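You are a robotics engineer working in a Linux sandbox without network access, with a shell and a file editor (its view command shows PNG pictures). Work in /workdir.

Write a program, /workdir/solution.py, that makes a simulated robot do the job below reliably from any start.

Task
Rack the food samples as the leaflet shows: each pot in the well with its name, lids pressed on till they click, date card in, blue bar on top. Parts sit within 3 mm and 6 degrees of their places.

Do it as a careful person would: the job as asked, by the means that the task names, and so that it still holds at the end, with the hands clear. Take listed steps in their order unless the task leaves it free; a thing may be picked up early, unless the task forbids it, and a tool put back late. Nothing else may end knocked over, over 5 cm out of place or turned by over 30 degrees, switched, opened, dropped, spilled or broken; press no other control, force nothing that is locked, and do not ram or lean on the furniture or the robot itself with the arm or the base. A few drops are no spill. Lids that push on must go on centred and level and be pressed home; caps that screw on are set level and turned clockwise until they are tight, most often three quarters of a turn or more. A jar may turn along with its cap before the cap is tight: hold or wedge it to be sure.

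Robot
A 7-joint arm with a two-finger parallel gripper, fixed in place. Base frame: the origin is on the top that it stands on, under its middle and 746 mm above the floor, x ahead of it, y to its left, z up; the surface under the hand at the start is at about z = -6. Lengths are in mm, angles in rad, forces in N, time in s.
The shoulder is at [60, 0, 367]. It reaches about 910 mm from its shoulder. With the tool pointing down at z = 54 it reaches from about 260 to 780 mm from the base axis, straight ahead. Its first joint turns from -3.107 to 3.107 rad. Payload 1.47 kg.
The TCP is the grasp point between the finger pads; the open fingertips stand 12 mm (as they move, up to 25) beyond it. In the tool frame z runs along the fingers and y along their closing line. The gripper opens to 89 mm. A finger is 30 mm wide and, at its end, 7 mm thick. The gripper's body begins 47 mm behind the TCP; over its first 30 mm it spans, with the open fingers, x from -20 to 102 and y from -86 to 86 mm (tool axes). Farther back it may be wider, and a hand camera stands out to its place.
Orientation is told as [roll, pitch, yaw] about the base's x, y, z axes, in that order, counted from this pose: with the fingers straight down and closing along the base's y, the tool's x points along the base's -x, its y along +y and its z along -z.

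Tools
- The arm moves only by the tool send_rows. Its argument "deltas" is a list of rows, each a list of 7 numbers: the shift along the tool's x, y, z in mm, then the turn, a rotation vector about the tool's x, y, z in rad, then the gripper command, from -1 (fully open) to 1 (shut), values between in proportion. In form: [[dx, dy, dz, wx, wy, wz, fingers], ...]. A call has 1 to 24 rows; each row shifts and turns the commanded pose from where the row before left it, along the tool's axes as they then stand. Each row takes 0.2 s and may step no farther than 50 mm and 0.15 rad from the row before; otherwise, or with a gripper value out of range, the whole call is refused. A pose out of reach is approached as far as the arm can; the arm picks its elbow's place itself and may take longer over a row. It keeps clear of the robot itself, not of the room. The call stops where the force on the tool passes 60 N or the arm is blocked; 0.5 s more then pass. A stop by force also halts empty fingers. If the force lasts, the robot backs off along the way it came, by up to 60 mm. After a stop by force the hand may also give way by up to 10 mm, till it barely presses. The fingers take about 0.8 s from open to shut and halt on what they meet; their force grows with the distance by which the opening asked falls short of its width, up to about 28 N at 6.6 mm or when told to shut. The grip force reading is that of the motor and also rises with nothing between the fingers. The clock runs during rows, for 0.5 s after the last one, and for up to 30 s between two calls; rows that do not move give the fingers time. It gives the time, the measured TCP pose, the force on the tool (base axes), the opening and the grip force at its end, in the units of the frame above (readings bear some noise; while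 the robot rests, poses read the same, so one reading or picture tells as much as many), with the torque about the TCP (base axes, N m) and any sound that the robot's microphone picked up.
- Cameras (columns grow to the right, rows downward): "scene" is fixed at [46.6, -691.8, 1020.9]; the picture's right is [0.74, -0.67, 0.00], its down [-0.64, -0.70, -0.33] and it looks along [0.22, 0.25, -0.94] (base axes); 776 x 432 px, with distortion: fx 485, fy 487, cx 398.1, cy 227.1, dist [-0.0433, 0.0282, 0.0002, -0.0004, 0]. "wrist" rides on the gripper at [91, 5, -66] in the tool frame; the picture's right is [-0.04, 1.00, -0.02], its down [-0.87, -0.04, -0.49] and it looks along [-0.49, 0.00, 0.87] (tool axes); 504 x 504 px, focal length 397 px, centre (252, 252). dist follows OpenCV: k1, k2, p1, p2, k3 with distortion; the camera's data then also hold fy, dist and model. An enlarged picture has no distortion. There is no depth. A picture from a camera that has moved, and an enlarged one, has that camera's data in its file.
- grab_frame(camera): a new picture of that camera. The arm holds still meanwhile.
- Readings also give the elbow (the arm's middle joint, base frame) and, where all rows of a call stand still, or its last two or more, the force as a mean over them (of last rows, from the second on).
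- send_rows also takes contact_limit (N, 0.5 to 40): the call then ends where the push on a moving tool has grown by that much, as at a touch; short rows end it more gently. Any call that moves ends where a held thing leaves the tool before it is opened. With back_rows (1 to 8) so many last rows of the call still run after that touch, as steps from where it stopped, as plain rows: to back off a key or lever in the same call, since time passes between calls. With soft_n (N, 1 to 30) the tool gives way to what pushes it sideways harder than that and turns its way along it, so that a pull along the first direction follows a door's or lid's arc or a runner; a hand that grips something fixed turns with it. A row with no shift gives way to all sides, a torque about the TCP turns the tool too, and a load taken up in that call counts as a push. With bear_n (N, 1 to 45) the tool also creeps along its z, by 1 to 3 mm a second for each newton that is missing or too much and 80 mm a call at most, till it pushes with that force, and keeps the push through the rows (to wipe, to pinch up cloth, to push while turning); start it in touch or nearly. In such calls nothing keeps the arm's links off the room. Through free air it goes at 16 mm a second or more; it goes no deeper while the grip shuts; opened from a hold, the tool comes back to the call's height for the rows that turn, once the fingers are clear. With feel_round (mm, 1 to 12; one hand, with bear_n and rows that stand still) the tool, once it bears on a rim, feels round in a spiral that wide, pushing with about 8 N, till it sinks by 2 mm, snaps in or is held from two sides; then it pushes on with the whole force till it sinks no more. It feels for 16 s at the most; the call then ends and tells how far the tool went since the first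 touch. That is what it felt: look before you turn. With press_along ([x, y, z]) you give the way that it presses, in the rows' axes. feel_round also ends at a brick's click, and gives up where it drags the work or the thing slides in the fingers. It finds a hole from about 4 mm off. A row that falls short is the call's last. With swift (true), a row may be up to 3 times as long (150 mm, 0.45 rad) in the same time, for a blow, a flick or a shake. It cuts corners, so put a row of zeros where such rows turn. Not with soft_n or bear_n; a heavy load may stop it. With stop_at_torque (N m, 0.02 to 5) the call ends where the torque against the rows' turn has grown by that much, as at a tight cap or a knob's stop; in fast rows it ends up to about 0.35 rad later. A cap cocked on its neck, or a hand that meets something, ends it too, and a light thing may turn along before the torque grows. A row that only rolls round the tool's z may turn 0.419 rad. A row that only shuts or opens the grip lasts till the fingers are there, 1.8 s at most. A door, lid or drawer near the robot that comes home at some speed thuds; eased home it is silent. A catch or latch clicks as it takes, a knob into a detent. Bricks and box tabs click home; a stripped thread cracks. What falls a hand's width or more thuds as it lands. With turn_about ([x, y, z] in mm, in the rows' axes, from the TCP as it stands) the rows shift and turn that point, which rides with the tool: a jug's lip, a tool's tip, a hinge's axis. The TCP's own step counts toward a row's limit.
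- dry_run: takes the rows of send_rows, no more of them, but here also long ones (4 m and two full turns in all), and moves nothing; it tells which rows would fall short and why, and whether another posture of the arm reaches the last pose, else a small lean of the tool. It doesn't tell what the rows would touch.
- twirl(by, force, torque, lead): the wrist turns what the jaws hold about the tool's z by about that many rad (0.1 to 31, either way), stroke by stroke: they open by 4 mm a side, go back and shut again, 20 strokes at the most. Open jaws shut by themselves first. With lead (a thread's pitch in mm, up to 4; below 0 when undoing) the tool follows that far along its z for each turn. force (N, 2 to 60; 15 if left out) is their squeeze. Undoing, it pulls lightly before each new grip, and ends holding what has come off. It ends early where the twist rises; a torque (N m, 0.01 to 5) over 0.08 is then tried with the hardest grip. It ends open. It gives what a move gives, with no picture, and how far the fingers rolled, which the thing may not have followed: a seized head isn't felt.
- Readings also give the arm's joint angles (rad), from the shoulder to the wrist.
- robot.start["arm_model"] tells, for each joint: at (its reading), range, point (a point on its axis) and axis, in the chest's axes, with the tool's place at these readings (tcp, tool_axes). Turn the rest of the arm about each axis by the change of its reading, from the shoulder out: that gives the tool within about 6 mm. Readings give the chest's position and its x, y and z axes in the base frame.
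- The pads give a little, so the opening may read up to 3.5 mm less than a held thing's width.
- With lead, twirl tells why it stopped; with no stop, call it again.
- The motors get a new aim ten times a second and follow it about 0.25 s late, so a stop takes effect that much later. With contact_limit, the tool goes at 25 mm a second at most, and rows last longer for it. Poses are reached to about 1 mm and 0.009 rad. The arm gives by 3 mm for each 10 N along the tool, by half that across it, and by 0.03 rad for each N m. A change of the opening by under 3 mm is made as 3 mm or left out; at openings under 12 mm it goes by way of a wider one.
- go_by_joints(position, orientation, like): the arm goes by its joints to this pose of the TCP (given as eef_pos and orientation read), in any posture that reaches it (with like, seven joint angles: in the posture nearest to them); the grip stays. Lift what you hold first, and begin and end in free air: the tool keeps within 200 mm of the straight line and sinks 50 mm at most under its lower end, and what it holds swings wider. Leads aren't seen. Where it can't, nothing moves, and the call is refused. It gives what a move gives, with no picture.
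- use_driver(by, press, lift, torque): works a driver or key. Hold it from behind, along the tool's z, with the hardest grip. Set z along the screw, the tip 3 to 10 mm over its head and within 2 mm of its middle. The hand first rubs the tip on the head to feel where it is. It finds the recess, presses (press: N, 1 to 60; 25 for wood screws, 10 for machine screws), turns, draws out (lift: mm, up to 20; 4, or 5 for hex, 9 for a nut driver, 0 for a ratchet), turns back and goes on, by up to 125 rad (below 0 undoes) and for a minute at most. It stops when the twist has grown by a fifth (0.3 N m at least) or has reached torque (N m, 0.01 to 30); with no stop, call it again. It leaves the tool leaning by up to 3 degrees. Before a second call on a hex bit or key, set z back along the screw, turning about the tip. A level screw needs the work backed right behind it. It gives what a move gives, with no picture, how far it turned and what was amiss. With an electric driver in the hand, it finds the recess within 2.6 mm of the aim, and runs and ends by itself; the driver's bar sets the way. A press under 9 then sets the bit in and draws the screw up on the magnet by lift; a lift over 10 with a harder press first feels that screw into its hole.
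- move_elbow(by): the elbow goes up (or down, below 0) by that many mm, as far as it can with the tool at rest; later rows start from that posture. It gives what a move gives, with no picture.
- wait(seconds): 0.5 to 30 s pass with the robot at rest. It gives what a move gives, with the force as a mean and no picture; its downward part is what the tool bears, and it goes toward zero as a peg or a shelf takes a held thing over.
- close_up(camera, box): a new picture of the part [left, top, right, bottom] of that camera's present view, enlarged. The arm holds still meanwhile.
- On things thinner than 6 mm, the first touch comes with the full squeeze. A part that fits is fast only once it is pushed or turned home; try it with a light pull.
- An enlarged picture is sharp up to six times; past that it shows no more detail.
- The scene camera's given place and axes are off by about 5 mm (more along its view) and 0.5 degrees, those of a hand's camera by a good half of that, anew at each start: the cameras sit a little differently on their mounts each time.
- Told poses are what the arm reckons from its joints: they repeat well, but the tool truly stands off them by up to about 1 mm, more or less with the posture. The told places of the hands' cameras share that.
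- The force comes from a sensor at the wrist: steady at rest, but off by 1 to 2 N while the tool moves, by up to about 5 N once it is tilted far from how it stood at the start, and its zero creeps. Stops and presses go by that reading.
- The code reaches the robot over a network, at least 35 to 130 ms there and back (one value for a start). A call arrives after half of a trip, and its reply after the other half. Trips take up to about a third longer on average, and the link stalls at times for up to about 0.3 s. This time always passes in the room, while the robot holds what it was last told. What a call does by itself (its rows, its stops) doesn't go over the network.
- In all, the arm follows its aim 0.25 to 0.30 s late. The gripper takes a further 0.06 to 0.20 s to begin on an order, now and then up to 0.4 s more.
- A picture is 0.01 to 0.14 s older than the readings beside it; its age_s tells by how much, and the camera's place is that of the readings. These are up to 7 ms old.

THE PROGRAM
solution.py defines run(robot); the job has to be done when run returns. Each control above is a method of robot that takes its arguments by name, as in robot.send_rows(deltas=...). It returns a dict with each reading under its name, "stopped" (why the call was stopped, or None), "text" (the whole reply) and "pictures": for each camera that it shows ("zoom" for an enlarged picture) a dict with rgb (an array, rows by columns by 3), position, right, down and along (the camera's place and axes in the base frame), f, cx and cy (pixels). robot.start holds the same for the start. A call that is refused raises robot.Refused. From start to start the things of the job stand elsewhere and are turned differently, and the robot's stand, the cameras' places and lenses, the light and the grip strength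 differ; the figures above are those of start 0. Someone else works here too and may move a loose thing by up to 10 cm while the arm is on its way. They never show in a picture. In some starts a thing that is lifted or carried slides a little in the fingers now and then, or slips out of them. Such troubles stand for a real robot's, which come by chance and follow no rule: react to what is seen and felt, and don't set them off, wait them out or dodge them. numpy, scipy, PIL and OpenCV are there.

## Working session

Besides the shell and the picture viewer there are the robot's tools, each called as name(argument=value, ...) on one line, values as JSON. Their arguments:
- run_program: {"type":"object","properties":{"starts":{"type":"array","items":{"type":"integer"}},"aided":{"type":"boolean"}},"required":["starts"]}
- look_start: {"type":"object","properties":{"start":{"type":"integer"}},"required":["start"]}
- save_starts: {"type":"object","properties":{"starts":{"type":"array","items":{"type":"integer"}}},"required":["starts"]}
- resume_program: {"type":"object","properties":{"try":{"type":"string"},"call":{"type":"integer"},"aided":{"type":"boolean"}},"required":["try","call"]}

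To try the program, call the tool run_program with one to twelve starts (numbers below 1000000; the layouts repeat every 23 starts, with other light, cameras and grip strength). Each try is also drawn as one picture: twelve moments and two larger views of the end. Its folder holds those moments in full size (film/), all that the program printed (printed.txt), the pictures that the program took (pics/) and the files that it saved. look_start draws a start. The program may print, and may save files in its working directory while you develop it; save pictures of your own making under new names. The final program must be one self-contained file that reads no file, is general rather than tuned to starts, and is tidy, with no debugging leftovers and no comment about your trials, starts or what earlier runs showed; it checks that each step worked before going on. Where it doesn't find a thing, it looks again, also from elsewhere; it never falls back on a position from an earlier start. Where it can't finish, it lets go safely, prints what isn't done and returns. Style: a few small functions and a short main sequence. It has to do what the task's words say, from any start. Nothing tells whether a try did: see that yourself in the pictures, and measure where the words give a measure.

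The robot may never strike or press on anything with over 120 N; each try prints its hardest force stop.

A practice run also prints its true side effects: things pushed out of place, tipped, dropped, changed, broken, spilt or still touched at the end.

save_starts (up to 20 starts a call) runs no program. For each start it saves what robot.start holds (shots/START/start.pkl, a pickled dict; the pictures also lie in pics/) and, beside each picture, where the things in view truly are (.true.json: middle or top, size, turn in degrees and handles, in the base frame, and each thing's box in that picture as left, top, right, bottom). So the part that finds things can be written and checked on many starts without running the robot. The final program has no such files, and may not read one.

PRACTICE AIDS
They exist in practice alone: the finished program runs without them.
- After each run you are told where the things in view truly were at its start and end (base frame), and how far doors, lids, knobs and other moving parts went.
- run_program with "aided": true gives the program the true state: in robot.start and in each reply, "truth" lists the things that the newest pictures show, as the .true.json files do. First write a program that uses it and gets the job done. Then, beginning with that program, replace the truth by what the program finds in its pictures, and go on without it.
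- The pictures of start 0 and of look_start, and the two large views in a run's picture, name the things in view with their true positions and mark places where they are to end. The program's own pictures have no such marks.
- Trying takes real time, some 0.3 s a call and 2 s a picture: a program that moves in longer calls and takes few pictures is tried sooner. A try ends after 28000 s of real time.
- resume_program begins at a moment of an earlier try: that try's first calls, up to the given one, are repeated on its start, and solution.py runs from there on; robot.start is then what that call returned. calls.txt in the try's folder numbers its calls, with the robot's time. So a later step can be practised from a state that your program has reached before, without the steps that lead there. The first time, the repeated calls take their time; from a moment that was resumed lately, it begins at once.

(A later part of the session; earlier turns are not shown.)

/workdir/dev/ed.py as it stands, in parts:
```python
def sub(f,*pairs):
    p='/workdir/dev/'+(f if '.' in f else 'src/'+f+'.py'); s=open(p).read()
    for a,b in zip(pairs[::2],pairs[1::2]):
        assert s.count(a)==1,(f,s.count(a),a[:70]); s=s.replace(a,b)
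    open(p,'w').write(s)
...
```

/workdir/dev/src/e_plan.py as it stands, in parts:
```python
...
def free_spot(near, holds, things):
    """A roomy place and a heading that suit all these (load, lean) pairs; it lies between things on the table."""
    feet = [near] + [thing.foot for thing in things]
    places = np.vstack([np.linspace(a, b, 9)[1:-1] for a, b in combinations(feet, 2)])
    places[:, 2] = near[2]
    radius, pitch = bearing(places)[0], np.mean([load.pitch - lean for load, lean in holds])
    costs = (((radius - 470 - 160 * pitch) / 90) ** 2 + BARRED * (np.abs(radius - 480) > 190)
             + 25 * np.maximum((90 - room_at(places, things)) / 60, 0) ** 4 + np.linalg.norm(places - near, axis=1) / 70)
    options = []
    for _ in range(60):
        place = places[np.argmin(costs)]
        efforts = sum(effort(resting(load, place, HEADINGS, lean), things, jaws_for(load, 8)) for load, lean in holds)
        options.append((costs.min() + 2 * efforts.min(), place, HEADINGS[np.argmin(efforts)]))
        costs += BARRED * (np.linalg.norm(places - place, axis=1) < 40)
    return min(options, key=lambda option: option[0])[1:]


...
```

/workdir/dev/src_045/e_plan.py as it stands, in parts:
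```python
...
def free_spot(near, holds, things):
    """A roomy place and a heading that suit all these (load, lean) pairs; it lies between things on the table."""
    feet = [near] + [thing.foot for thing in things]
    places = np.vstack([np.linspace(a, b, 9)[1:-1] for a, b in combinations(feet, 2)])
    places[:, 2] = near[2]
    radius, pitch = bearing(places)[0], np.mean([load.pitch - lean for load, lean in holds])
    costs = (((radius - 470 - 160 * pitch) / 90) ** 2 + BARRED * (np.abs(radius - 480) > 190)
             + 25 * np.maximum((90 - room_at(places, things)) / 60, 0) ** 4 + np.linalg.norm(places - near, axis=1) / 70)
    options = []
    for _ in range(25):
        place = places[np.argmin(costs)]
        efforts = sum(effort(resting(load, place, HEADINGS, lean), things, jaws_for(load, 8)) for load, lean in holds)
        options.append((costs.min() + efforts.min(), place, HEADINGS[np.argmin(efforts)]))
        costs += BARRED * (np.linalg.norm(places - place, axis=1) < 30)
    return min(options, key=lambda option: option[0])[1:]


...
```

```bash
cd /workdir/dev && cat src/f_bench.py src/g_task.py | head -c 29500
```

```text
# ---------------------------------------------------------------- the robot at its table


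class Bench:
    """The arm, its camera, and what is known of the things on the table."""

    def __init__(self, robot):
        self.arm, self.mount, self.white = Arm(robot), np.zeros(6), 1.0
        self.things, self.rack, self.earlier = [Thing("robot", np.zeros(3))], None, []
        self.held = self.load = self.grasp = None
        camera = robot.start["pictures"]["wrist"]
        self.eye, self.gaze = np.array([camera["position"] - self.arm.at, camera["along"]]) @ self.arm.axes

    def named(self, *names):
        return [thing for thing in self.things if thing.name in names]

    def besides(self, thing):
        return [other for other in self.things if other is not thing]

    def look(self, box=None):
        self.arm.rest()
        if box is None:
            picture = self.arm.robot.grab_frame(camera="wrist")["pictures"]["wrist"]
        else:
            picture = self.arm.robot.close_up(camera="wrist", box=box)["pictures"]["zoom"]
        return View(dict(picture, tcp=self.arm.at), self.arm.axes, self.arm.reply["opening"], self.mount, self.white)

    def sight(self, point, distance, heading, pitch):
        """The pose that puts a point in the middle of the picture."""
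        pose = np.r_[point, heading, pitch]
        return shifted(pose, -axes(pose) @ (self.eye + distance * self.gaze))

    def look_down(self, point, height, outward=0.0):
        """A view of a point from as straight above as is easy for the arm, or from that much farther out."""
        radius, angle = np.clip(bearing(point), [230, -2.3], [800, 1.8])
        aside = radius - np.clip(np.clip(radius, 440, 700) + outward, 440, 700)
        pitch = np.arctan2(-self.gaze[0], self.gaze[2]) + np.arctan2(aside, height)
        if self.arm.at[2] < 300:
            self.go(self.perch(self.arm.at))
        self.swing(self.sight(SHOULDER * [1, 1, 0] + radius * way(angle), np.hypot(height, aside), angle, pitch))
        return self.look()

    def go(self, goal):
        """Moves to a pose clear of all things; close to the robot's plate it goes straight out and in."""
        stops, width = [self.arm.pose, goal], self.arm.reply["opening"]
        if self.load and self.load.kind == "bar":
            stops[1:1] = [way_out(pose, self.things, width, self.load) for pose in stops]
        elif np.linalg.norm((goal - stops[0])[:2]) > 40:
            if self.load and self.load.kind in ROUND:
                poses = low_carry(*stops, self.things, self.load, self.rack.foot[2])
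                return self.arm.move(route(poses, self.things, width, self.load), 48.0)
            stops[1:1] = [off_base(pose, self.things, width, self.load) for pose in stops if bearing(pose)[0] < 220]
        self.arm.move(np.vstack([route(leg, self.things, width, self.load) for leg in map(sweep, stops, stops[1:])]), 48.0)

    def swing(self, goal):
        """Goes to a high pose by the joints, through a nearer one if the wall is in the way."""
        path = sweep(self.arm.pose, drawn_in(goal, self.things))
        inner = drawn_in(path, self.things)
        apart = np.linalg.norm(inner - path, axis=1)
        if apart.max() > 20:
            self.arm.unwind(inner[np.argmax(apart)])
        self.arm.unwind(path[-1])

    def perch(self, near):
        """An easy pose above all things."""
        angle = np.clip(bearing(near)[1], -2.0, 1.7)
        return drawn_in(np.r_[SHOULDER + 510 * way(angle) - 22 * UP, angle, 0.0], self.things)

    def ease_elbow(self, toward):
        """Puts the arm into its plain posture, if it is high up or twisted."""
        if self.arm.at[2] < 300 and self.arm.is_twisted:
            self.go(self.perch(self.arm.at))
        if self.arm.at[2] > 300:
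            self.swing(self.perch(toward))


def find_rack(bench):
    """Finds and measures the rack, and reads which food each well is for."""
    bench.arm.move(raised_to(bench.arm.pose, 350))
    start = bearing(bench.arm.pose)[1]
    for angle in sorted(np.arange(-2.0, 1.9, 0.4), key=lambda angle: abs(angle - 0.7 * start)):
        rack = spot_rack(bench.look_down(SHOULDER + 440 * way(angle), 700))
        if rack is None:
            continue
        middle = rack.at(WELLS[2])
        views = [bench.look_down(middle, 650), bench.look_down(middle, 450)]
        for twist in (-2.1, -0.7, 0.7, 2.1):
            bench.swing(bench.sight(middle, 300, bearing(middle)[1] + twist, 0.0))
            views.append(bench.look())
        rack, mount, match = calibrate(views, rack)
        if match > 0.85:
            bench.rack, bench.mount, bench.white = rack, mount, white_of(views[1], rack)
            bench.things.append(rack)
            return read_strips(views, rack, bench.white)
    raise Trouble("the rack was not found")


def overview(bench, shift=0.0):
    """Views from above all round the rack."""
    places = [(0, -150), (-330, -130), (-330, 130), (0, 170), (300, 130), (300, -150)]
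    return [bench.look_down(bench.rack.at([x * (1 + shift), y * (1 + shift), 0]), 600) for x, y in places]


def survey(bench):
    """Notes where the loose things are, and the leaflet with the wall behind it."""
    wanted = [*FOODS, *["lid"] * 5, "stand", "bar"]
    for shift in (0.0, 0.5, -0.4):
        views = overview(bench, shift)
        bench.earlier += views
        if not bench.named("leaflet"):
            leaflet = spot_leaflet(views, bench.rack)
            bench.things += [leaflet, Thing("wall", leaflet.foot, leaflet.yaw)]
        for kind in ("lid", "bar", "pot", "stand"):
            for thing in spot(views, bench.rack, kind, bench.things):
                if thing.name in wanted:
                    wanted.remove(thing.name)
                    bench.things.append(thing)
        if not wanted:
            bench.things.append(card_in(*bench.named("stand"), bench.rack))
            return
    raise Trouble("not found: " + ", ".join(wanted))


def recognise(bench, thing, views, least=None):
    """Measures a thing wherever the views show it standing, the card by its stand.

    With a least match, it is also tried as it was last seen.
    """
    if thing.kind == "card":
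        stand, = bench.named("stand")
        seen = recognise(bench, stand, views, least)
        thing.settle(card_in(stand, bench.rack))
        return seen
    fixed = [other for other in bench.besides(thing) if other.kind in ("robot", "rack", "leaflet", thing.kind)]
    for found in spot(views, bench.rack, thing.kind, fixed, [(SURE - least, thing)] if least else []):
        if found.name == thing.name:
            thing.settle(found)
            return True
    return False


def close_ups(bench, point):
    """Enlarged views of a point from four sides."""
    for left, outward in ((-190, 0), (0, -200), (190, 0), (0, 200)):
        view = bench.look_down(point + turn(bearing(point)[1]) @ [-40, left, 0], 450, outward)
        corner = np.clip(view.project(point).astype(int) - 126, 0, 252)
        yield bench.look(np.r_[corner, corner + 252].tolist())


def recognise_fallen(bench, thing, views, least):
    """Measures a pot or lid however it lies, by a close look at the likeliest places, and the things that it may have knocked."""
    others, table, results = bench.besides(thing), bench.rack.foot[2], [(0.0, thing)]

    def mapped(some):
        return {view: clues(view, bench.earlier, thing, table) for view in some}

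    for _, guess in spot_fallen(mapped(views), thing, table, others)[:3]:
        results.append(likeliest_pose(mapped(close_ups(bench, guess.middle)), thing, guess.middle, table, others))
        L("!! fallen", thing.name, round(_, 2), _err(guess), round(results[-1][0], 2), _err(results[-1][1]))  # DEV
        if results[-1][0] > SURELY_FALLEN:
            break
    score, found = min(results, key=best_first)
    if score > least:
        thing.settle(found)
        for other in others:
            if other.kind in GRIPS and other not in bench.rack.contents and other.distance(thing.middle) < 200:
                recognise(bench, other, views)
    return score > least


def search(bench, thing):
    """Looks for a thing from above its last place, then all round. Gives the views that show it."""
    views, rolls = [bench.look_down(thing.foot, 450)], thing.kind in ROUND
    if not (rolls and thing.fallen) and recognise(bench, thing, views):
        return views
    bench.arm.grip(FULL_OPEN)
    for shift, least in ((0.0, SURELY_FALLEN), (0.5, PERHAPS_FALLEN)):
        views += overview(bench, shift)
        if (not thing.fallen and recognise(bench, thing, views) or rolls and recognise_fallen(bench, thing, views[1:], least)
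                or thing.fallen and recognise(bench, thing, views)):
            return views
    raise Trouble(f"the {thing.name} was not found")


def follow_rack(bench, views):
    """Follows small shifts of the rack, which stands loose on the table. Gives how well it matches the views."""
    hiding = bench.things + [in_room(load, bench.arm.pose) for load in [bench.load] if load]
    found, match = refine(bench.rack, views, (3, 3, 0, 0.02, 0, 0), hiding=hiding)
    if match > 0.75:
        bench.rack.settle(found)
    return match


# ---------------------------------------------------------------- taking and placing

# Where a thing ends on the rack: the height of its foot, and the height at which it first meets its seat.
SEATS = {"pot": (11.0, BLOCK_TOP), "lid": (57.0, 67.0), "card": (11.0, SLOT[2]), "bar": (69.0, 89.0)}
# How far under a thing's width the fingers are told to shut: the pots are thin and crack in a hard grip.
SQUEEZE = {"pot": 4.5, "lid": 6.0, "card": 9.0, "bar": 8.0}
# The share of its outline that a thing has to show where it is expected.
LEAST_MATCH = {"pot": 0.45, "lid": 0.55, "card": 0.68, "bar": 0.58}
# Offsets at which a seat is tried, along the thing's x and y.
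PROBES = [(0, 0), (0, 0), (-2, 0), (2, 0), (0, 1), (0, -1), (-3.5, 0), (3.5, 0)]
# The hand's pitch before and after it turns a thing by a quarter.
RIGHTING = (0.85 - QUARTER, 0.85)
PRESS = 46.0
TRIES = 12


def pull_out(bench, pot):
    """If a lying pot is hard to get at from its sides, the fingers take it by its ends and draw it to a better place."""
    arm, others, length = bench.arm, bench.besides(pot), pot.scale * SOLIDS["pot"][0][6]
    sides, ends = (backed(np.array([[*pot.middle, pot.yaw + twist, pitch] for twist, pitch in product(twists, PITCHES)]), 18)
                   for twists in ((0, np.pi), (-QUARTER, QUARTER)))
    costs = effort(ends, others, length + 16) + 5 * np.abs(ends[:, 4])
    pose, steps = ends[np.argmin(costs)], np.arange(0.0, 100.0, 15.0)[:, None, None] * way(HEADINGS)
    after = effort(shifted(sides[:, None, None], steps), others, jaws_for(pot, WIDE)).min(0)
    room = np.minimum(room_at(pot.middle + steps, others), 40)
    drawing = np.maximum.accumulate(effort(shifted(pose, steps), others, length + 16) + 5 * np.maximum(room[0] - room, 0))
    totals = after + drawing + np.linalg.norm(steps, axis=-1) / 20
    if totals.min() + 12 > min(after[0, 0], BARRED):
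        return
    arm.grip(length + 16)
    bench.ease_elbow(pose)
    bench.go(backed(pose, HOVER))
    if not arm.touch(pose, 8.0, 5.0):
        arm.grip(length - SQUEEZE["pot"])
        arm.touch(shifted(pose, steps.reshape(-1, 3)[np.argmin(totals)] + 2 * UP), 8.0)
        arm.grip(length + 16)
        pot.foot = pot.foot + (arm.at - pose[:3]) * [1, 1, 0]
    arm.send(backed(arm.pose, HOVER), 15.0)


def approach(bench, thing, seat, caution):
    """Comes over a thing and measures it there, till it lies as expected. Gives the plan for taking it."""
    bench.arm.grip(jaws_for(thing, WIDE))
    for doubt in (0.08, 0.0, -0.06, -0.06):
        load, grasp, onward = plan_grasp(thing, seat, bench.besides(thing), caution)
        thing.vain_grasps += [grasp] * (caution > 1)
        bench.ease_elbow(grasp)
        bench.go(backed(grasp, HOVER))
        before, view = replace(thing), bench.look()
        if not recognise(bench, thing, [view], LEAST_MATCH[thing.kind] + doubt):
            search(bench, thing)
        elif np.linalg.norm(thing.foot - before.foot) < 8 and thing.pitch == before.pitch:
            thing.fallen = thing.pitch != 0 or thing.kind == "lid" and is_hollow(view, thing)
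            leans = thing.kind in ROUND and room_at(thing.foot, bench.besides(thing)) < jaws_for(thing, -3) / 2
            poses = grasps_of(thing, load, int(np.cos(grasp[3] - thing.yaw) < 0))
            return load, poses[np.argmax(np.cos(poses[:, 3] - grasp[3]))], None if thing.fallen or leans else onward
    raise Trouble(f"the {thing.name} could not be measured")


def reach_round(bench, thing, grasp):
    """Lowers the open fingers round a thing."""
    arm = bench.arm
    if clearance(grasp, bench.besides(thing), arm.width) < 0:
        arm.grip(jaws_for(thing, NARROW))
    arm.move(backed(grasp, HOVER - 10))
    arm.touch(grasp, 8.0, 5.0)
    if arm.short_of(grasp) > 4.5:
        raise Trouble(f"the fingers did not get round the {thing.name}")


def is_in_place(bench, thing):
    """Whether a thing, or the card's stand, is still where it was measured, now that the fingers are round it."""
    thing = bench.named("stand")[0] if thing.kind == "card" else thing
    found, match = best_fit(thing, [bench.look()], (8, 8, 0, 0.15 * thing.has_sides), (10, 6, 3, 1.5), [bench.rack])
    L("  -> in place", thing.name, _f(thing.local(found.foot)), round(match, 2), _err(thing))  # DEV
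    return match > 0.3 and np.linalg.norm(found.foot - thing.foot) < 5


def take(bench, thing, load, grasp):
    """Closes the fingers on a thing and lifts it off its place."""
    arm, width = bench.arm, jaws_for(thing, 0)
    if arm.grip(max(width - SQUEEZE[thing.kind], 0)) > width + 3 or not arm.holds:
        raise Trouble(f"the {thing.name} is not between the fingers")
    bench.held, bench.load, bench.grasp = thing, load, grasp
    bench.things.remove(thing)
    thing.vain_grasps.clear()
    lifted = shifted(grasp, (24 if thing.kind == "card" else 5) * UP)
    outward = max(-np.tan(grasp[4]), 0) * way(grasp[3])  # fingers that lean back may be under the robot's stand
    arm.move([lifted, shifted(lifted, (HANGS[thing.kind] + 5) * (UP + outward))], 8.0)


def lower(bench, pose, slack, force=4.0):
    """Lowers the load to a pose, or up to the slack below it, till it rests. The card bears only a light touch."""
    bench.arm.touch(shifted(pose, -slack * UP), 2.0 if bench.held.kind == "card" else force, 2.5)
    if not bench.arm.holds:
        raise Trouble(f"the {bench.held.name} has slipped out")


def release(bench):
    """Opens the fingers, lifts them off and notes where the load was left."""
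    pose = bench.arm.pose
    bench.held.settle(in_room(bench.load, pose))
    bench.things.append(bench.held)
    bench.arm.grip(jaws_for(bench.held, 6))
    bench.held = bench.load = None
    bench.arm.send(backed(pose, HOVER), 15.0)
    bench.arm.rest()


def set_down(bench, pose):
    """Puts the load down on the table, or the card into its stand."""
    bench.go(shifted(pose, (80 if bench.held.kind == "card" else 32) * UP))
    lower(bench, pose, 6)
    release(bench)


def stand_aside(bench):
    """Stands the load on a free place; a fallen one is righted there by quarter turns, each with a new grip."""
    thing = bench.held
    lean = QUARTER * np.sign(bench.load.pitch) * (thing.pitch != 0 and not -0.7 < bench.load.pitch < 0.75)
    pitches = RIGHTING if lean > -1 else RIGHTING[::-1]
    quarters = int(lean != 0) if thing.pitch else 2 * thing.fallen
    loads = [grip_on(thing, pitch) for pitch in pitches[2 - quarters:]]
    holds = [(bench.load, lean)] + [(load, load.pitch - pitch) for load in loads for pitch in pitches]
    place, heading = free_spot(np.r_[thing.foot[:2], bench.rack.foot[2]], holds, bench.things)
    poses = [resting(load, place, heading, lean) for load, lean in holds]
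    set_down(bench, poses[0])
    for load, grasp, pose in zip(loads, poses[1::2], poses[2::2]):
        bench.arm.grip(jaws_for(thing, WIDE))
        bench.ease_elbow(grasp)
        bench.go(backed(grasp, HOVER))
        reach_round(bench, thing, grasp)
        take(bench, thing, load, grasp)
        set_down(bench, pose)
    thing.foot[2] = place[2]


def line_up(bench, place, heading):
    """Measures the rack from close above it, and a lid or the card in the hand. Gives the pose that seats the load."""
    view, pose, kind = bench.look(), bench.arm.pose, bench.held.kind
    if follow_rack(bench, [view]) < 0.4:
        raise Trouble("the rack is not where it was")
    if kind == "lid":
        bench.load = in_hand(held_lid(in_room(bench.load, pose), view), pose)
    if kind == "card":
        bench.load = in_hand(held_card(in_room(grip_on(bench.held, bench.grasp[4]), pose), view), pose)
    seat = seat_of(bench.held, bench.rack, place)
    return poses_for(bench.load, seat.foot, nearest_turn(seat.yaw, heading))


def is_home(bench, place, pose):
    """Whether the load is down in its seat. If the hand stands high, the camera tells: the load may have slid."""
    above, kind = bench.arm.at[2] - pose[2], bench.held.kind
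    limit = 12.0 if kind in ("pot", "card") else 3.5
    if above < limit or kind in ("lid", "card"):
        return -4.5 < above < limit
    seat, view = seat_of(bench.held, bench.rack, place), bench.look()
    deep, high = (refine(seat.nudged([0, 0, z - SEATS[kind][0], 0, 0, 0]), [view], (1, 1, 0, 0, 0, 0), (3, 1.5), bench.things)[1]
                  for z in SEATS[kind])
    return deep > max(high, LEAST_MATCH[kind])


def push_in(bench, place, pose):
    """Lowers the load gently, then firmly, then feeling round, and tells whether it came home."""
    lower(bench, pose, 8)
    home = is_home(bench, place, pose)
    if home or bench.held.kind == "card":
        return home
    lower(bench, pose, 3, 10.0)
    if is_home(bench, place, pose):
        return True
    bench.arm.feel_round()
    return is_home(bench, place, pose)


def insert(bench, place, pose):
    """Brings the load over its seat and lowers it till it rests at the right depth."""
    arm, kind = bench.arm, bench.held.kind
    high = pose[2] + bench.rack.scale * np.diff(SEATS[kind])[0] + HANGS[kind] + 7
    bench.go(raised_to(pose, high))
    for x, y in PROBES if kind == "card" else PROBES[:2]:
        pose = shifted(line_up(bench, place, pose[3]), turn(pose[3]) @ [x, y, 0])
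        arm.move(raised_to(pose, high), 10.0)
        if push_in(bench, place, pose):
            return
        arm.send(raised_to(arm.pose, high), 10.0)
    raise Trouble(f"the {bench.held.name} did not go in")


def recover(bench):
    """Frees the hand after a mishap: what it still holds goes back to where it was."""
    arm, thing = bench.arm, bench.held
    if thing and arm.holds:
        arm.send(backed(arm.pose, 40), 15.0)
        arm.rest()
        set_down(bench, bench.grasp)
    elif thing:
        release(bench)
        thing.fallen = True
    else:
        arm.grip(arm.reply["opening"] + 12)
        arm.send(backed(arm.pose, 40), 15.0)
        arm.rest()


def seat_of(thing, rack, place):
    yaw = nearest_turn(rack.yaw + QUARTER, thing.yaw) if thing.kind == "bar" else rack.yaw
    return Thing(thing.name, rack.at([*place[:2], SEATS[thing.kind][0]]), yaw, rack.scale)


def as_seated(bench, thing, place, views):
    """Fits a thing at its place in the rack. Gives it as found, as it should sit, and the match of its outline."""
    follow_rack(bench, views)
    seat = seat_of(thing, bench.rack, place)
    found, match = best_fit(seat, views, (2, 2, 0, 0), (3.5, 2, 1.2), bench.besides(thing))
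    return found, seat, match


def shows_seated(bench, thing, place, views):
    """Whether the views show the thing sitting at its place in the rack."""
    found, seat, match = as_seated(bench, thing, place, views)
    L("  -> seated", thing.name, _f(seat.local(found.foot)[:2]), round(match, 2), round(min(unlikeness(view, found) for view in views)) if thing.kind == "pot" else '')  # DEV
    return (match > LEAST_MATCH[thing.kind] and np.linalg.norm(found.foot - seat.foot) < 4.5
            and (thing.kind != "pot" or min(unlikeness(view, found) for view in views) < 20))


def bring(bench, thing, place):
    """Puts a thing at its place (x, y on the rack), and tries again after a mishap."""
    caution = 1.0
    for _ in range(TRIES):
        try:
            if thing.kind == "pot" and thing.pitch > 1.3:
                pull_out(bench, thing)
            load, grasp, onward = approach(bench, thing, seat_of(thing, bench.rack, place), caution)
            reach_round(bench, thing, grasp)
            if caution < 3 and not thing.fallen and not is_in_place(bench, thing):
                raise Trouble(f"the {thing.name} has been moved")
            take(bench, thing, load, grasp)
            if onward is None:
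                stand_aside(bench)
                caution = 0.5
                continue
            insert(bench, place, onward)
            release(bench)
            if shows_seated(bench, thing, place, [bench.look()]):
                thing.foot[2] = seat_of(thing, bench.rack, place).foot[2]
                return
            thing.fallen = True
        except Trouble:
            recover(bench)
            caution += 1
        views = search(bench, bench.rack)
        if thing.kind != "pot" and shows_seated(bench, thing, place, views):  # from afar a wedged pot looks seated
            thing.settle(seat_of(thing, bench.rack, place))
            return
        thing.foot[2] = bench.rack.foot[2]
        search(bench, thing)
    raise Trouble(f"the {thing.name} is not in its place")


def press(bench, lid):
    """Presses a lid with the shut fingers, harder and harder, till it clicks or bears the full force."""
    arm, top = bench.arm, lid.at([0, 0, 13.5])
    tips = [Thing("lid", -fingertip(0.0) * UP - [15 * np.sign(pitch), 0, 0], pitch=pitch) for pitch in PITCHES[4:13]]
    poses = np.vstack([poses_for(tip, top, HEADINGS) for tip in tips])
    pose = poses[np.argmin(effort(poses, bench.besides(lid), 0.0) + 15 * np.abs(poses[:, 4]) + 5 * (poses[:, 4] != 0)
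                           + 0.2 * np.abs(spin(poses) - spin(arm.pose)))]
    arm.grip(0.0)
    bench.go(shifted(pose, 14 * UP))
    arm.touch(shifted(pose, 5 * UP))
    pose, depth, pace = arm.pose, 9.0, 0.45  # slowly: a lid that is struck clicks before it is down
    while depth < 47 and not arm.send(shifted(pose, -depth * UP), pace):
        force = np.array(arm.reply["ft_force"])
        if force[2] > PRESS or arm.reply.get("heard"):
            break
        pose[:2] += 0.12 * force[:2]  # give way sideways, so as not to drag the rack
        depth, pace = depth + (2.5 if force[2] < 30 else 1.2), 0.9
    arm.stay()
    arm.send(shifted(pose, HOVER * UP), 12.0)


def rack_up(bench, thing, place):
    bring(bench, thing, place)
    bench.rack.contents.append(thing)


def close_pot(bench, pot, lid):
    """Sets a lid on a pot and clicks it home; a lid that does not click is set on anew."""
    bench.arm.sounds = ""
    for _ in range(3):
        bring(bench, lid, bench.rack.local(pot.foot))
        if "snap" not in bench.arm.sounds:
            press(bench, lid)
        if "snap" in bench.arm.sounds:
            bench.rack.contents.append(lid)
            return follow_rack(bench, [bench.look()])
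    raise Trouble(f"the lid of the {pot.name} did not click")


def steady(bench, card, limit):
    """If the card's middle leans out by more than the limit, the fingers stand it up and fence it in till it is at rest."""
    arm = bench.arm
    for _ in range(5):
        grasp = plan_grasp(card, card, bench.besides(card))[1]
        bench.ease_elbow(grasp)
        bench.go(backed(grasp, HOVER))
        found, seat, _ = as_seated(bench, card, SLOT, [bench.look()])
        L("  -> steady", _f(seat.local(found.middle)[:2]), [u["tilt"] for u in _S["truth"] if "date" in u["name"]])  # DEV
        if abs(seat.local(found.middle)[1]) * card.scale < limit:
            return
        arm.grip(jaws_for(card, 13))
        if not arm.touch(grasp, 8.0, 5.0):
            arm.grip(arm.grip(0.0) + 3.5)
            arm.stay(4)
        arm.send(backed(grasp, HOVER), 8.0)


def let_go(bench):
    """Sets the load down on whatever is under it, and lifts the hand clear."""
    if bench.held:
        depth = in_room(bench.load, bench.arm.pose).foot[2] - bench.rack.foot[2]
        bench.arm.touch(shifted(bench.arm.pose, -depth * UP))
        release(bench)
    bench.arm.touch(backed(bench.arm.pose, HOVER), 10.0)


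def run(robot):
    bench, left = Bench(robot), ["pots", "lids", "date card", "bar"]
    try:
        foods = find_rack(bench)
        survey(bench)
        for food, well in zip(foods, WELLS):
            rack_up(bench, *bench.named(food), well)
        left.remove("pots")
        for food, lid in zip(foods, bench.named("lid")):
            close_pot(bench, *bench.named(food), lid)
        left.remove("lids")
        search(bench, bench.rack)
        rack_up(bench, *bench.named("card"), SLOT)
        steady(bench, *bench.named("card"), 1.5)
        left.remove("date card")
        rack_up(bench, *bench.named("bar"), WELLS[2])
        steady(bench, *bench.named("card"), 2.9)
        search(bench, bench.rack)
    except (Trouble, robot.Refused) as trouble:
        print(f"Stopped: {trouble}. Not done: {', '.join(left)}.")
        let_go(bench)
```

```bash
cd /workdir/dev && cat src/f_bench.py src/g_task.py | tail -c +29501; cat src/d_find.py src/d_lost.py; cat t75.py
```

```text
# ---------------------------------------------------------------- finding things

# What a thing shows from above: the outline of its top, and the turns to try it in.
TOPS = {
    "pot": (FOOD_EDGE, [0.0]),
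    "lid": (circle(13.2 * UP, 24.3), [0.0]),
    "stand": (oblong([0, 0, 24], [40, 0, 0], [0, 22, 0], (20, 12)), np.arange(0, np.pi, 0.13)),
    "bar": (oblong([0, 0, 9], [0, 170, 0], [16, 0, 0], (30, 12)), np.arange(0, np.pi, 0.05)),
    "rack": (PLATE_EDGES, np.arange(0, np.pi, 0.025)),
}
CARD_FACE = oblong([0, 0, 72], [22, 0, 0], [0, 0, 20], (6, 6))[0]
# The look of that top and its spread: hue, saturation, mottling, and brightness and redness against the table.
LOOKS = {
    "stew": ((24, 0.82, 0.45, -0.35, 0.15), (5, 0.12, 0.10, 0.25, 0.05)),
    "rice": ((43, 0.20, 0.12, 0.10, -0.07), (10, 0.07, 0.05, 0.25, 0.10)),
    "peas": ((95, 0.82, 0.35, -0.50, -0.15), (10, 0.18, 0.15, 0.35, 0.05)),
    "beetroot": ((-25, 0.78, 0.45, -0.55, 0.15), (12, 0.20, 0.25, 0.30, 0.05)),
    "custard": ((48, 0.90, 0.04, 0.38, 0.05), (5, 0.12, 0.05, 0.20, 0.15)),
    "lid": ((4, 0.90, 0.02, 0.33, 0.15), (8, 0.15, 0.06, 0.35, 0.05)),
    "stand": ((34, 0.72, 0.10, 0.00, 0.10), (9, 0.15, 0.40, 0.35, 0.15)),
    "bar": ((215, 0.88, 0.05, 0.25, -0.15), (8, 0.15, 0.20, 0.50, 0.05)),
    "rack": ((0, 0.05, 0.30, 0.00, -0.10), (999, 0.15, 0.50, 0.80, 0.15)),
}
# What the score of a sighting and the match of the whole outline have to add up to.
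SURE = 1.15


def mean_over(image, seen, kernel):
    """The mean of the visible part under a kernel, and the share that is visible."""
    kernel, seen = np.float32(kernel) / np.sum(kernel), np.float32(seen)
    share = cv2.filter2D(seen, -1, kernel, borderType=cv2.BORDER_CONSTANT)
    total = cv2.filter2D(np.float32(image) * seen, -1, kernel, borderType=cv2.BORDER_CONSTANT)
    return total / np.maximum(share, 1e-3), share


def ring(inner, outer):
    line = np.arange(-(outer // PLAN_STEP), outer // PLAN_STEP + 1) * PLAN_STEP
    radius = np.hypot(*np.meshgrid(line, line))
    return (radius >= inner) & (radius <= outer)


def peaks(score, least):
    """Places of the local maxima, best first."""
    places = np.argwhere((score > least) & (score == ndimage.maximum_filter(score, 15)))
    return sorted(map(tuple, places), key=lambda place: -score[place])[:80]


def spot_rack(view):
    """Looks for five dark wells in a row, with the blue card holder behind them."""
    points, rgb, seen = view.plan(BLOCK_TOP - 6)
    light = np.log(rgb.min(-1) + 20)
    inside, share = mean_over(light, seen, ring(0, 15))
    hollow = (mean_over(light, seen, ring(23, 28))[0] - inside) * (share > 0.9)
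    best, rack = 0.25, None
    for first, last in combinations(peaks(hollow, 0.25), 2):
        span = points[last] - points[first]
        scale = np.linalg.norm(span) / (4 * WELL_PITCH)
        row = hollow[tuple(np.linspace(first, last, 9).round().astype(int).T)]
        score = min(row[::2].min(), row[::2].min() - row[1::2].max())
        if not 0.8 < scale < 1.2 or score < best:
            continue
        for yaw in np.arctan2(span[1], span[0]) + np.array([0, np.pi]):
            guess = Thing("rack", points[first] + span / 2 - BLOCK_TOP * scale * UP, yaw, scale)
            red, _, blue = view.colours(guess.at(SLOT_EDGES[0]))[0].mean(0)
            if blue > 1.5 * red:
                best, rack = score, guess
    return rack


def spot_leaflet(views, rack):
    """Tries the white sheet in all places behind the rack."""
    grid = np.mgrid[-300:301:15, 60:380:10, -0.5:0.51:0.06].reshape(3, -1).T
    feet, axes_ = rack.at(grid * [1, 1, 0]), turn(rack.yaw + grid[:, 2], 0.0, -LEAFLET_LEAN)
    inner, outer = (feet[:, None] + rack.scale * (LEAFLET_EDGES[0] + off * LEAFLET_EDGES[2]) @ axes_.swapaxes(1, 2)
                    for off in (-11, 11))
    score = np.zeros(len(grid))
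    for view in views:
        (paper, seen), (ground, seen_too) = view.colours(inner), view.colours(outer)
        score += np.sum((ramp(tones(ground)[1], 0.1, 0.25) - ramp(tones(paper)[1], 0.1, 0.25)) * (seen & seen_too), 1)
    best = np.argmax(score)
    leaflet = Thing("leaflet", feet[best], rack.yaw + grid[best, 2], rack.scale, roll=-LEAFLET_LEAN)
    return refine(leaflet, views, (10, 10, 0, 0.05, 0, 0.02), (12, 8, 4))[0]


def slopes(rgb):
    """The edges of a picture, as complex numbers at twice the angle of their normals."""
    light = np.log(rgb + 15)
    return np.sum((cv2.Sobel(light, -1, 1, 0) + 1j * cv2.Sobel(light, -1, 0, 1)) ** 2, -1)


def outline_scores(rgb, seen, outline, yaws):
    """How well a level outline fits the edges of a plan at each place, and in which turn."""
    slope = slopes(rgb)
    slope *= ndimage.binary_erosion(seen) / (np.abs(slope) + 0.15)
    half = int(np.linalg.norm(outline[0, :, :2], axis=1).max() / PLAN_STEP) + 1
    slope = np.pad(np.dstack([slope.real, slope.imag]).astype(np.float32), [(half, half), (half, half), (0, 0)])
    scores = []
    for yaw in yaws:
        points, _, outward = outline @ turn(yaw).T
        columns, rows = np.round(points[:, :2].T / PLAN_STEP).astype(int) + half
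        kernel = np.zeros((2 * half + 1, 2 * half + 1, 2), np.float32)
        np.add.at(kernel, (rows, columns), way(2 * np.arctan2(outward[:, 1], outward[:, 0]))[:, :2] / len(rows))
        scores.append(cv2.matchTemplate(slope, kernel, cv2.TM_CCORR))
    return np.max(scores, 0), np.take(yaws, np.argmax(scores, 0))


def unlikeness(view, thing):
    """How far the colours at a thing's place are from those that it should have."""
    points, _, outward = TOPS[thing.kind][0]
    inside = view.colours(thing.at(np.vstack([points - depth * outward for depth in (4, 7, 11)])))[0] + 1
    table = np.median(view.colours(thing.at(points + 14 * outward))[0], 0) + 1
    colour = inside.mean(0) if thing.kind == "pot" else np.median(inside, 0)
    hue, saturation, value = tones(colour)
    usual, spread = np.array(LOOKS[thing.name])
    redness = np.clip(np.log(colour[0] / colour[1] * table[1] / table[0]), -0.15, 0.15)
    off = [hue, saturation, inside.mean(1).std() / inside.mean(), np.log(value / table.max()), redness] - usual
    off[0] = (off[0] + 180) % 360 - 180
    paper = tones(np.median(view.colours(thing.at(CARD_FACE))[0], 0))[1] if thing.kind == "stand" else 0.0
    return np.sum((off / spread) ** 2) + (max(paper - 0.18, 0) / 0.05) ** 2


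def sightings(view, rack, kind, others):
    """Things of this kind that seem to stand on the table, in plain sight and on no known thing, each with its score."""
    outline, yaws = TOPS[kind]
    height = rack.scale * outline[0, 0, 2]
    points, rgb, seen = view.plan(rack.foot[2] + height)
    scores, turns = outline_scores(rgb, seen, outline * rack.scale, yaws)
    for place, name in product(peaks(scores, 0.36), FOODS if kind == "pot" else [kind]):
        thing = Thing(name, points[place] - height * UP, nearest_turn(turns[place], rack.yaw), rack.scale)
        score, top = scores[place] - 0.03 * unlikeness(view, thing), thing.at(outline[0])
        if (score > 0.28 and view.colours(top)[1].mean() > (0.7 if kind in ("bar", "rack") else 0.5)
                and all(other.distance(np.linspace(top.mean(0), view.eye, 80)).min() > 4 for other in others)):
            yield score, thing


def best_first(pair):
    return -pair[0]


def spot(views, rack, kind, others, expected=()):
    """The things of a kind in these views, surest first.

    others are known things, which may hide them; expected are more guesses to try, each with its score.
    """
    pairs = [*expected, *(pair for view in views for pair in sightings(view, rack, kind, others))]
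    guesses, found, things = [], [], []
    for score, guess in sorted(pairs, key=best_first):
        if all(other.name != guess.name or np.linalg.norm(other.at(SLOT) - guess.at(SLOT)) > 8 for other in guesses):
            hiding = others + (rack.contents_at(guess) + [guess]) * (kind == "rack")
            thing, match = best_fit(guess, views, (8, 8, 0, 0.15 * guess.has_sides), (10, 6, 3, 1.5), hiding)
            thing.score = (round(float(score), 2), round(float(match), 2))  # DEV
            guesses.append(guess)
            found.append((score + match, thing))
    for score, thing in sorted(found, key=best_first):
        if score > SURE and all(other.distance(thing.foot) > 10 for other in things):
            things.append(thing)
    return things


def is_hollow(view, lid):
    """Whether a lid shows its shaded inner wall, and so lies upside down."""
    inner, rim = (view.colours(lid.at(circle(13.2 * UP, radius)[0]))[0].sum(1) for radius in (18.5, 22.8))
    L("  -> hollow", _f(np.percentile(inner / rim, [10, 25, 50]), 2))  # DEV
    return np.percentile(inner / rim, 25) < 0.66


def white_of(view, rack):
    """The colour cast, from the rack's white block."""
    between = (WELLS[:-1] + WELLS[1:]) / 2 + np.array([[[0, y, 0]] for y in (-22, -15, 15, 22)])
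    white = np.median(view.colours(rack.at(between))[0], (0, 1))
    return white / white.mean()


def read_strips(views, rack, white):
    """The food that each well is for, by the colour strip at its name."""
    view = min(views, key=lambda view: max(rack.local(view.eye)[1], -30) - 99 * view.colours(rack.at(STRIPS))[1].sum())
    points = STRIPS[:, None] + np.linspace(-20, 20, 9)[:, None] * [1, 0, 0]
    hue, saturation, _ = tones(np.median(view.colours(rack.at(points))[0], 1) / white)
    usual = np.array([LOOKS[food][0] for food in FOODS])
    apart = tint(hue, saturation)[:, None] - tint(*usual.T[:2])
    return [FOODS[i] for i in linear_sum_assignment(np.abs(apart) ** 2)[1]]


# ---------------------------------------------------------------- finding a pot or lid that has fallen

# The ways in which it may have come to rest: yaw and pitch.
LEANS = [(yaw, pitch) for pitch in np.linspace(0, QUARTER, 7)
         for yaw in np.linspace(0, 2 * np.pi, 1 + int(31 * np.sin(pitch)), endpoint=False)]
# The hue and saturation that it shows from the side, and the heights and radii of the part that does.
SIDES = {"stew": (24, 0.32), "rice": (80, 0.06), "peas": (103, 0.41), "beetroot": (-18, 0.32), "custard": (50, 0.58),
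         "lid": (4, 0.8)}
COLOURED = {"pot": ((1, 24), (19.6, 19.6)), "lid": ((0, 13.2), (24, 24))}
# The scores at which a close look is believed at once, and for want of a better one.
SURELY_FALLEN, PERHAPS_FALLEN = 0.43, 0.3


def clues(view, earlier, thing, table):
    """Four maps of a picture: two of its edges, and where the thing's colour and any colour are new since the earlier views."""
    before, size = min(earlier, key=lambda other: np.linalg.norm(other.eye - view.eye)), view.magnification(thing.foot)
    old, known = before.colours(view.ground(table))
    now, old = (cv2.GaussianBlur(rgb, (0, 0), 1.6 * size) for rgb in (view.rgb, old))
    changed = view.clear * np.maximum(ramp(any_step(now, old * np.median((now + 1) / (old + 1), (0, 1))), 1.5, 3.5), ~known)
    around = cv2.medianBlur(cv2.convertScaleAbs(now), min(int(140 * size), 250) | 1).astype(float)
    shades = np.linspace(tint(*SIDES[thing.name]), tint(*LOOKS[thing.name][0][:2]), 6)
    alike = ramp(np.abs(tint(*tones(now)[:2])[..., None] - shades).min(-1), 0.2, 0.05)
    slope = slopes(view.rgb) + 1e-6
    steep = np.abs(slope)
    slope *= view.clear * ramp(steep / (cv2.GaussianBlur(steep, (0, 0), 4 * size) + 0.03), 0.4, 1.4) / steep
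    maps = np.dstack([slope.real, slope.imag, alike * changed, ramp(any_step(now, around), 1.5, 3.5) * changed])
    return cv2.GaussianBlur(np.float32(maps), (0, 0), 0.8 * size)


def stencil(view, thing):
    """The clues that a thing would leave round the pixel of its middle."""
    points, along, _ = thing.outline(*(shape for shape, _ in outlines(thing, view)))
    rim, ahead, patch = (view.project(part) - view.project(thing.middle) for part in (
        points, points + along, thing.at(drum_outline(thing.local(view.eye), *COLOURED[thing.kind])[0])))
    marks = [(rim, way(-2 * np.arctan2(*(ahead - rim).T)) @ np.eye(3, 4))]
    for pixels, weights, outside in ((patch, [0, 0, 0.2, 0], -0.2), (rim, [0, 0, 0, 0.08], -0.5)):
        marks += [(pixels + grown * (pixels - pixels.mean(0)), share * np.array(weights))
                  for grown, share in ((-0.7, 0.2), (-0.4, 0.3), (-0.15, 0.5), (0.25, outside))]
    half = int(np.abs(rim).max() * 1.6)
    kernel = np.zeros((2 * half + 1, 2 * half + 1, 4), np.float32)
    for pixels, weights in marks:
        np.add.at(kernel, tuple(np.round(pixels + half).astype(int).T[::-1]), weights / len(pixels))
    return kernel


def likeliest_pose(maps, thing, near, table, others):
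    """Tries a thing in all leans and at all free places near a point. Gives the best score and the thing so placed."""
    radius, _, height = thing.scale * np.array(SOLIDS[thing.kind][0][4:])
    views = [view for view in maps if view.colours(near[None])[1] and in_sight(near[None] + 15 * UP, view, others)]
    middles = [*near[:2], table] + np.mgrid[-40:41:2, -40:41:2, 5:88:3].reshape(3, -1).T
    middles = middles[np.all([other.distance(middles) > (10 if other.kind == thing.kind else 3) for other in others], 0)]
    if not views or not len(middles):
        return 0.0, thing
    pixels = {view: view.project(middles).round().astype(int) for view in views}
    guesses = []
    for yaw, pitch in LEANS:
        guess = Thing(thing.name, near - height / 2 * turn(yaw, pitch)[:, 2], yaw, thing.scale, pitch)
        lowest = middles[:, 2] - table - radius * np.sin(pitch) - height / 2 * np.cos(pitch)
        scores = -0.03 * ramp(lowest, 2, 10) - 0.03 * np.sin(2 * pitch) - (lowest < -5)
        for view in views:
            kernel, corner = stencil(view, guess), pixels[view].min(0)
            part = cv2.warpAffine(maps[view], np.c_[np.eye(2), len(kernel) // 2 - corner], np.ptp(pixels[view], 0) + len(kernel))
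            scores += cv2.matchTemplate(part, kernel, cv2.TM_CCORR).T[tuple((pixels[view] - corner).T)] / (len(views) + 0.5)
        guesses.append((scores.max(), replace(guess, foot=guess.foot + middles[np.argmax(scores)] - near)))
    fits = [(score, *refine(guess, views, (3, 3, 3, 0.15, 0.15, 0), (3, 2, 1.5), others))
            for score, guess in sorted(guesses, key=best_first)[:10]]
    return min(((score + 0.3 * match, found) for score, found, match in fits), key=best_first)


def spot_fallen(maps, thing, table, others):
    """Where the clues seem to show a thing, surest first: its outline is tried round the new patches of its colour."""
    points = np.moveaxis(np.mgrid[-600:601:5.0, -600:601:5.0, 8:90:12.0], 0, -1) + [*thing.foot[:2], table]
    total, count = np.sum([[view.sample(image, points) for image in (cv2.blur(clue[..., 2], (17, 17)), view.clear)]
                           for view, clue in maps.items()], 0)
    shares = total / (count + 0.5)
    patches = [points[place][np.argmax(shares[place])] for place in peaks(shares.max(2), 0.15)]
    patches = [patch for patch in patches if all(other.distance(patch) > 8 for other in others if other.kind == thing.kind)]
    return sorted((likeliest_pose(maps, thing, patch, table, others) for patch in patches[:6]), key=best_first)
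# free_spot for righting, in all layouts and stages
import lib
from lib import *
def one(run):
    out=[]; P=pickle.load(open(f'/workdir/runs/{run}/looks.pkl','rb')); rng=np.random.default_rng(int(run[9:]))
    A=[p for p in P if p['tag']=='recognise' and len(p['things'])>16]
    for p,name in ((A[0],'stew'),(A[len(A)//2],'lid')):
        th=[Thing(**t) for t in p['things']]; rack=th[1]; t=[t for t in th if t.name==name][-1]; th.remove(t)
        for near in (t.foot,rack.at([rng.uniform(-150,150),130,0])):
            if name=='lid': loads=[grip_on(t,p) for p in RIGHTING]; holds=[(grip_on(t,0.),0.)]
            else: t.pitch=QUARTER; loads=[grip_on(t,RIGHTING[1])]; holds=[(grip_on(t,QUARTER),QUARTER)]
            holds+=[(l,l.pitch-p) for l in loads for p in RIGHTING]; t0=time.time()
            pl,h=free_spot(np.r_[near[:2],rack.foot[2]],holds,th); dt=time.time()-t0
            Q=[resting(l,pl,h,le) for l,le in holds]
            g=min((clearance(backed(q,d),[o],jaws_for(t,11)),o.name) for q in Q for d in(0,35,70) for o in th)
            out.append((round(sum(effort(q,th,jaws_for(t,8)) for q in Q)),int(run[9:])%23,name,round(g[0]),g[1],round(bearing(pl)[0]),round(float(wrap(h-bearing(pl)[1])),1),round(np.linalg.norm(pl-near)),round(dt,1)))
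    return out
runs={int(r[9:])%23:r for r in surveys('03[6-9]_*')+surveys('040_*')}
R=sorted(sum(pmap(one,list(runs.values())),[]),reverse=True)
for r in R[:14]: print(*r)
print(len(R),'gap pct',np.percentile([r[3] for r in R],[5,25,50]),'dist',np.percentile([r[7] for r in R],[50,90]))
```

```bash
cd /workdir/dev && cp -r src src_048 && cat ed.py | head -30; cat t50.py | head -40; cat smoke.py | head -30
```

```text
def sub(f,*pairs):
    p='/workdir/dev/'+(f if '.' in f else 'src/'+f+'.py'); s=open(p).read()
    for a,b in zip(pairs[::2],pairs[1::2]):
        assert s.count(a)==1,(f,s.count(a),a[:70]); s=s.replace(a,b)
    open(p,'w').write(s)
def func(f,name,new):
    """replace a def (top-level or method) by new text"""
    import re
    p='/workdir/dev/'+(f if '.' in f else 'src/'+f+'.py'); s=open(p).read(); m=re.search(r'^( *)def '+name+r'\(',s,re.M); ind=m.group(1)
    e=re.compile(r'\n+(?=^ {0,%d}\S)|\n*\Z'%len(ind),re.M).search(s,m.end())
    open(p,'w').write(s[:m.start()]+new.strip('\n')+s[e.start():] if new.strip() else s[:m.start()]+s[e.end():])
"""kinematic dry run of the whole job: least clearances of all commanded paths. usage: t50.py ROUNDS"""
import lib,collections,traceback
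from lib import *
lib.L=lambda *a:0; lib._f=lib._err=lambda *a:0; lib._S={'truth':[]}
class FArm(Arm):
    def __init__(s): s.width=FULL_OPEN; s.sounds=''; s.reply={'opening':FULL_OPEN,'stopped':None,'joint angles':[0]*7,'ft_force':[0,0,0],'heard':'snap'}; s.put(np.r_[500,0,500,0,0.]); s.log=[]
    def put(s,p): s.at=s.aim=p[:3].copy(); s.axes=s.aim_axes=axes(p)
    def send(s,poses,pace=40,**o):
        P=np.vstack([s.pose,poses]); P[:,3]=np.unwrap(P[:,3])
        Q=np.vstack([np.linspace(a,b,3+int(np.linalg.norm(a[:3]-b[:3])/8))[1:] for a,b in zip(P,P[1:])]); b=s.bench
        who='>'.join([f.name for f in traceback.extract_stack() if f.name in('approach','reach_round','take','release','set_down','insert','press','steady','look_down','ease_elbow','unwind','lower')])
        for t in b.things:
            if t is b.target and ('reach' in who or 'release' in who or 'press' in who or 'steady' in who): continue
            c=clearance(Q,[t],s.reply['opening']); s.log.append((c.min(),who,t.kind,b.target.kind,Q[np.argmin(c)].round(1)))
        s.log.append((650-stretch(Q).max(),who,'FAR',b.target.kind,Q[np.argmax(stretch(Q))].round(1)))
        s.log.append((stretch(Q).min()-150,who,'NEAR',b.target.kind,Q[np.argmin(stretch(Q))].round(1)))
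        s.put(P[-1])
        if 'press' in who: s.sounds+='snap'
    def stay(s,*a,**k): pass
    def unwind(s,p): s.send(sweep(s.pose,p)[1:]); s.reply['joint angles'][2]=0
    def grip(s,w):
        s.width=w; s.reply['opening']=w+3 if sys._getframe(1).f_code.co_name=='take' else w; return s.reply['opening']
def one(job):
    run,seed=job; rng=np.random.default_rng(seed*1000+int(run[9:]))
    p=next(p for p in pickle.load(open(f'/workdir/runs/{run}/looks.pkl','rb')) if len(p['things'])>15)
    b=Bench.__new__(Bench); b.arm=FArm(); b.arm.bench=b; b.things=[Thing(**t) for t in p['things']]; b.rack,=b.named('rack'); b.held=b.load=None
    b.eye,b.gaze=np.array([91,5,-66.]),np.array([-.49,0,.87]); b.look=lambda:None
    def recognise(bench,t,views,least=None):
        if seed and least and t.kind in ROUND and rng.random()<.25:
            for _ in range(30):
                f=t.foot+rng.uniform(50,100)*way(rng.uniform(0,7))
                if room_at(f+5*UP,bench.besides(t))>45 and room_at(f+80*UP,bench.besides(t))>20: t.foot=f; return False
        b.arm.reply['joint angles'][2]=1.0*(rng.random()<.15)
        return True
    def lower(bench,pose,*a): bench.arm.send(pose)
    lib.recognise=recognise; lib.lower=lower; lib.is_hollow=lambda *a:False; lib.is_in_place=lib.shows_seated=lambda *a:True; lib.follow_rack=lambda *a:1
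    lib.held_lid=lib.held_card=lambda t,v:t
    lib.as_seated=lambda bench,t,pl,v:(t.nudged([0,3*(rng.random()<.5),0,0,0,0]),t,1)
    try:
        for f,w in zip(FOODS,WELLS): b.target,=b.named(f); rack_up(b,b.target,w)
# smoke.py : runs ../solution.py against a fake robot that replays recorded pictures (catches crashes only)
import pickle,os,sys,copy,numpy as np,cv2
from scipy.spatial.transform import Rotation as R
os.makedirs('/tmp/smoke',exist_ok=True); os.chdir('/tmp/smoke')
G={'__name__':'__main__'}; exec(compile(open('/workdir/solution.py').read(),'solution.py','exec'),G)
P=pickle.load(open('/workdir/runs/019_start1/looks.pkl','rb'))
class Fake:
    class Refused(Exception): pass
    def __init__(s):
        s.start=pickle.load(open('/workdir/shots/1/start.pkl','rb')); s.p=np.array(s.start['eef_pos']); s.o=R.from_euler('xyz',s.start['orientation']); s.w=88.9; s.i=0; s.start.setdefault('stopped',None)
    def r(s,stop=None): return dict(s.start,eef_pos=s.p.tolist(),orientation=s.o.as_euler('xyz').tolist(),opening=s.w+3,stopped=stop,heard='snap',text='')
    def send_rows(s,deltas,**k):
        F=R.from_matrix(np.diag([-1.,1,-1])); assert 0<len(deltas)<=24
        for d in deltas:
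            assert np.linalg.norm(d[:3])<=50 and np.linalg.norm(d[3:6])<=.15 and abs(d[6])<=1 and all(type(x) is float for x in d)
            s.p=s.p+(s.o*F).apply(d[:3]); s.o=s.o*F*R.from_rotvec(d[3:6])*F.inv(); s.w=44.45*(1-d[6])
        if k.get('contact_limit')==4: s.p[2]+=8+np.random.choice([0,0,16]); return s.r('touch')
        return s.r()
    def go_by_joints(s,position,orientation,like): s.p=np.array(position); s.o=R.from_euler('xyz',orientation); return s.r()
    def grab_frame(s,camera):
        p=P[min(s.i,13+s.i%40)]; s.i+=1
        return dict(pictures={'wrist':dict({k:p[k] for k in('position','right','down','along','f','cx','cy')},rgb=cv2.imdecode(p['png'],1))},truth=p['truth'])
    def close_up(s,camera,box): return dict(pictures={'zoom':s.grab_frame(camera)['pictures']['wrist']})
def force(name,val):
    f=G[name]; n={}
    def g(b,*a,**k):
        key=getattr(a[0],'kind',''); n[key]=n.get(key,0)+1
        if n[key]<3:
            old=[(t,dict(t.__dict__)) for t in b.things]; f(b,*a,**k)
            for t,d in old: t.__dict__.update(d)
```

```bash
cd /workdir/dev && python3 - <<'E'
from ed import *
sub('e_plan','for _ in range(60):','for _ in range(110):','axis=1) < 40)','axis=1) < 30)')
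E
time python3 t75.py 2>&1 | tail -16; time python3 t50.py 0 1 2>&1 | tail -25
```

```text
38 18 lid -5 rack 553 1.2 152 2.0
38 18 lid -5 rack 553 1.2 87 2.0
37 0 lid -2 rack 425 2.0 58 2.0
21 22 lid 14 lid 300 1.2 425 2.0
21 22 lid 14 lid 300 1.2 328 1.9
15 15 lid 8 rack 377 -1.2 438 1.9
15 15 lid 8 rack 377 -1.2 298 1.9
15 13 lid -1 rack 611 1.4 39 2.0
14 2 lid 11 rice 390 2.1 159 1.9
14 2 lid 11 rice 390 2.1 108 1.9
9 8 lid 12 rack 448 -0.9 86 1.9
8 7 lid 10 rack 482 -0.8 169 2.0
7 13 lid 3 rack 617 1.4 324 1.9
7 8 lid 21 peas 405 -1.5 237 2.0
92 gap pct [ 3.55 12.   17.5 ] dist [327.5 454.4]
23 layouts
-49 approach>ease_elbow>unwind wall pot 2 L21.0 498.2 -1.8 499.4 -0.0 0.0
-1 press pot lid 115 L7.0 374.8 65.6 82.9 -0.5 0.0
0 approach NEAR pot 1 L20.0 336.8 64.5 151.1 0.8 0.3
2 insert>lower pot lid 115 L7.0 509.8 -23.7 75.7 -0.6 0.0
2 reach_round leaflet pot 1 L22.0 840.3 -297.1 53.4 -0.8 0.9
2 take robot pot 1 L21.0 168.9 23.3 65.9 0.0 -0.8
7 take leaflet pot 1 L22.0 840.3 -297.1 55.9 -0.8 0.9
real	1m16.950s
user	2m25.511s
sys	0m0.550s

real	1m54.766s
user	3m37.443s
sys	0m2.220s
```

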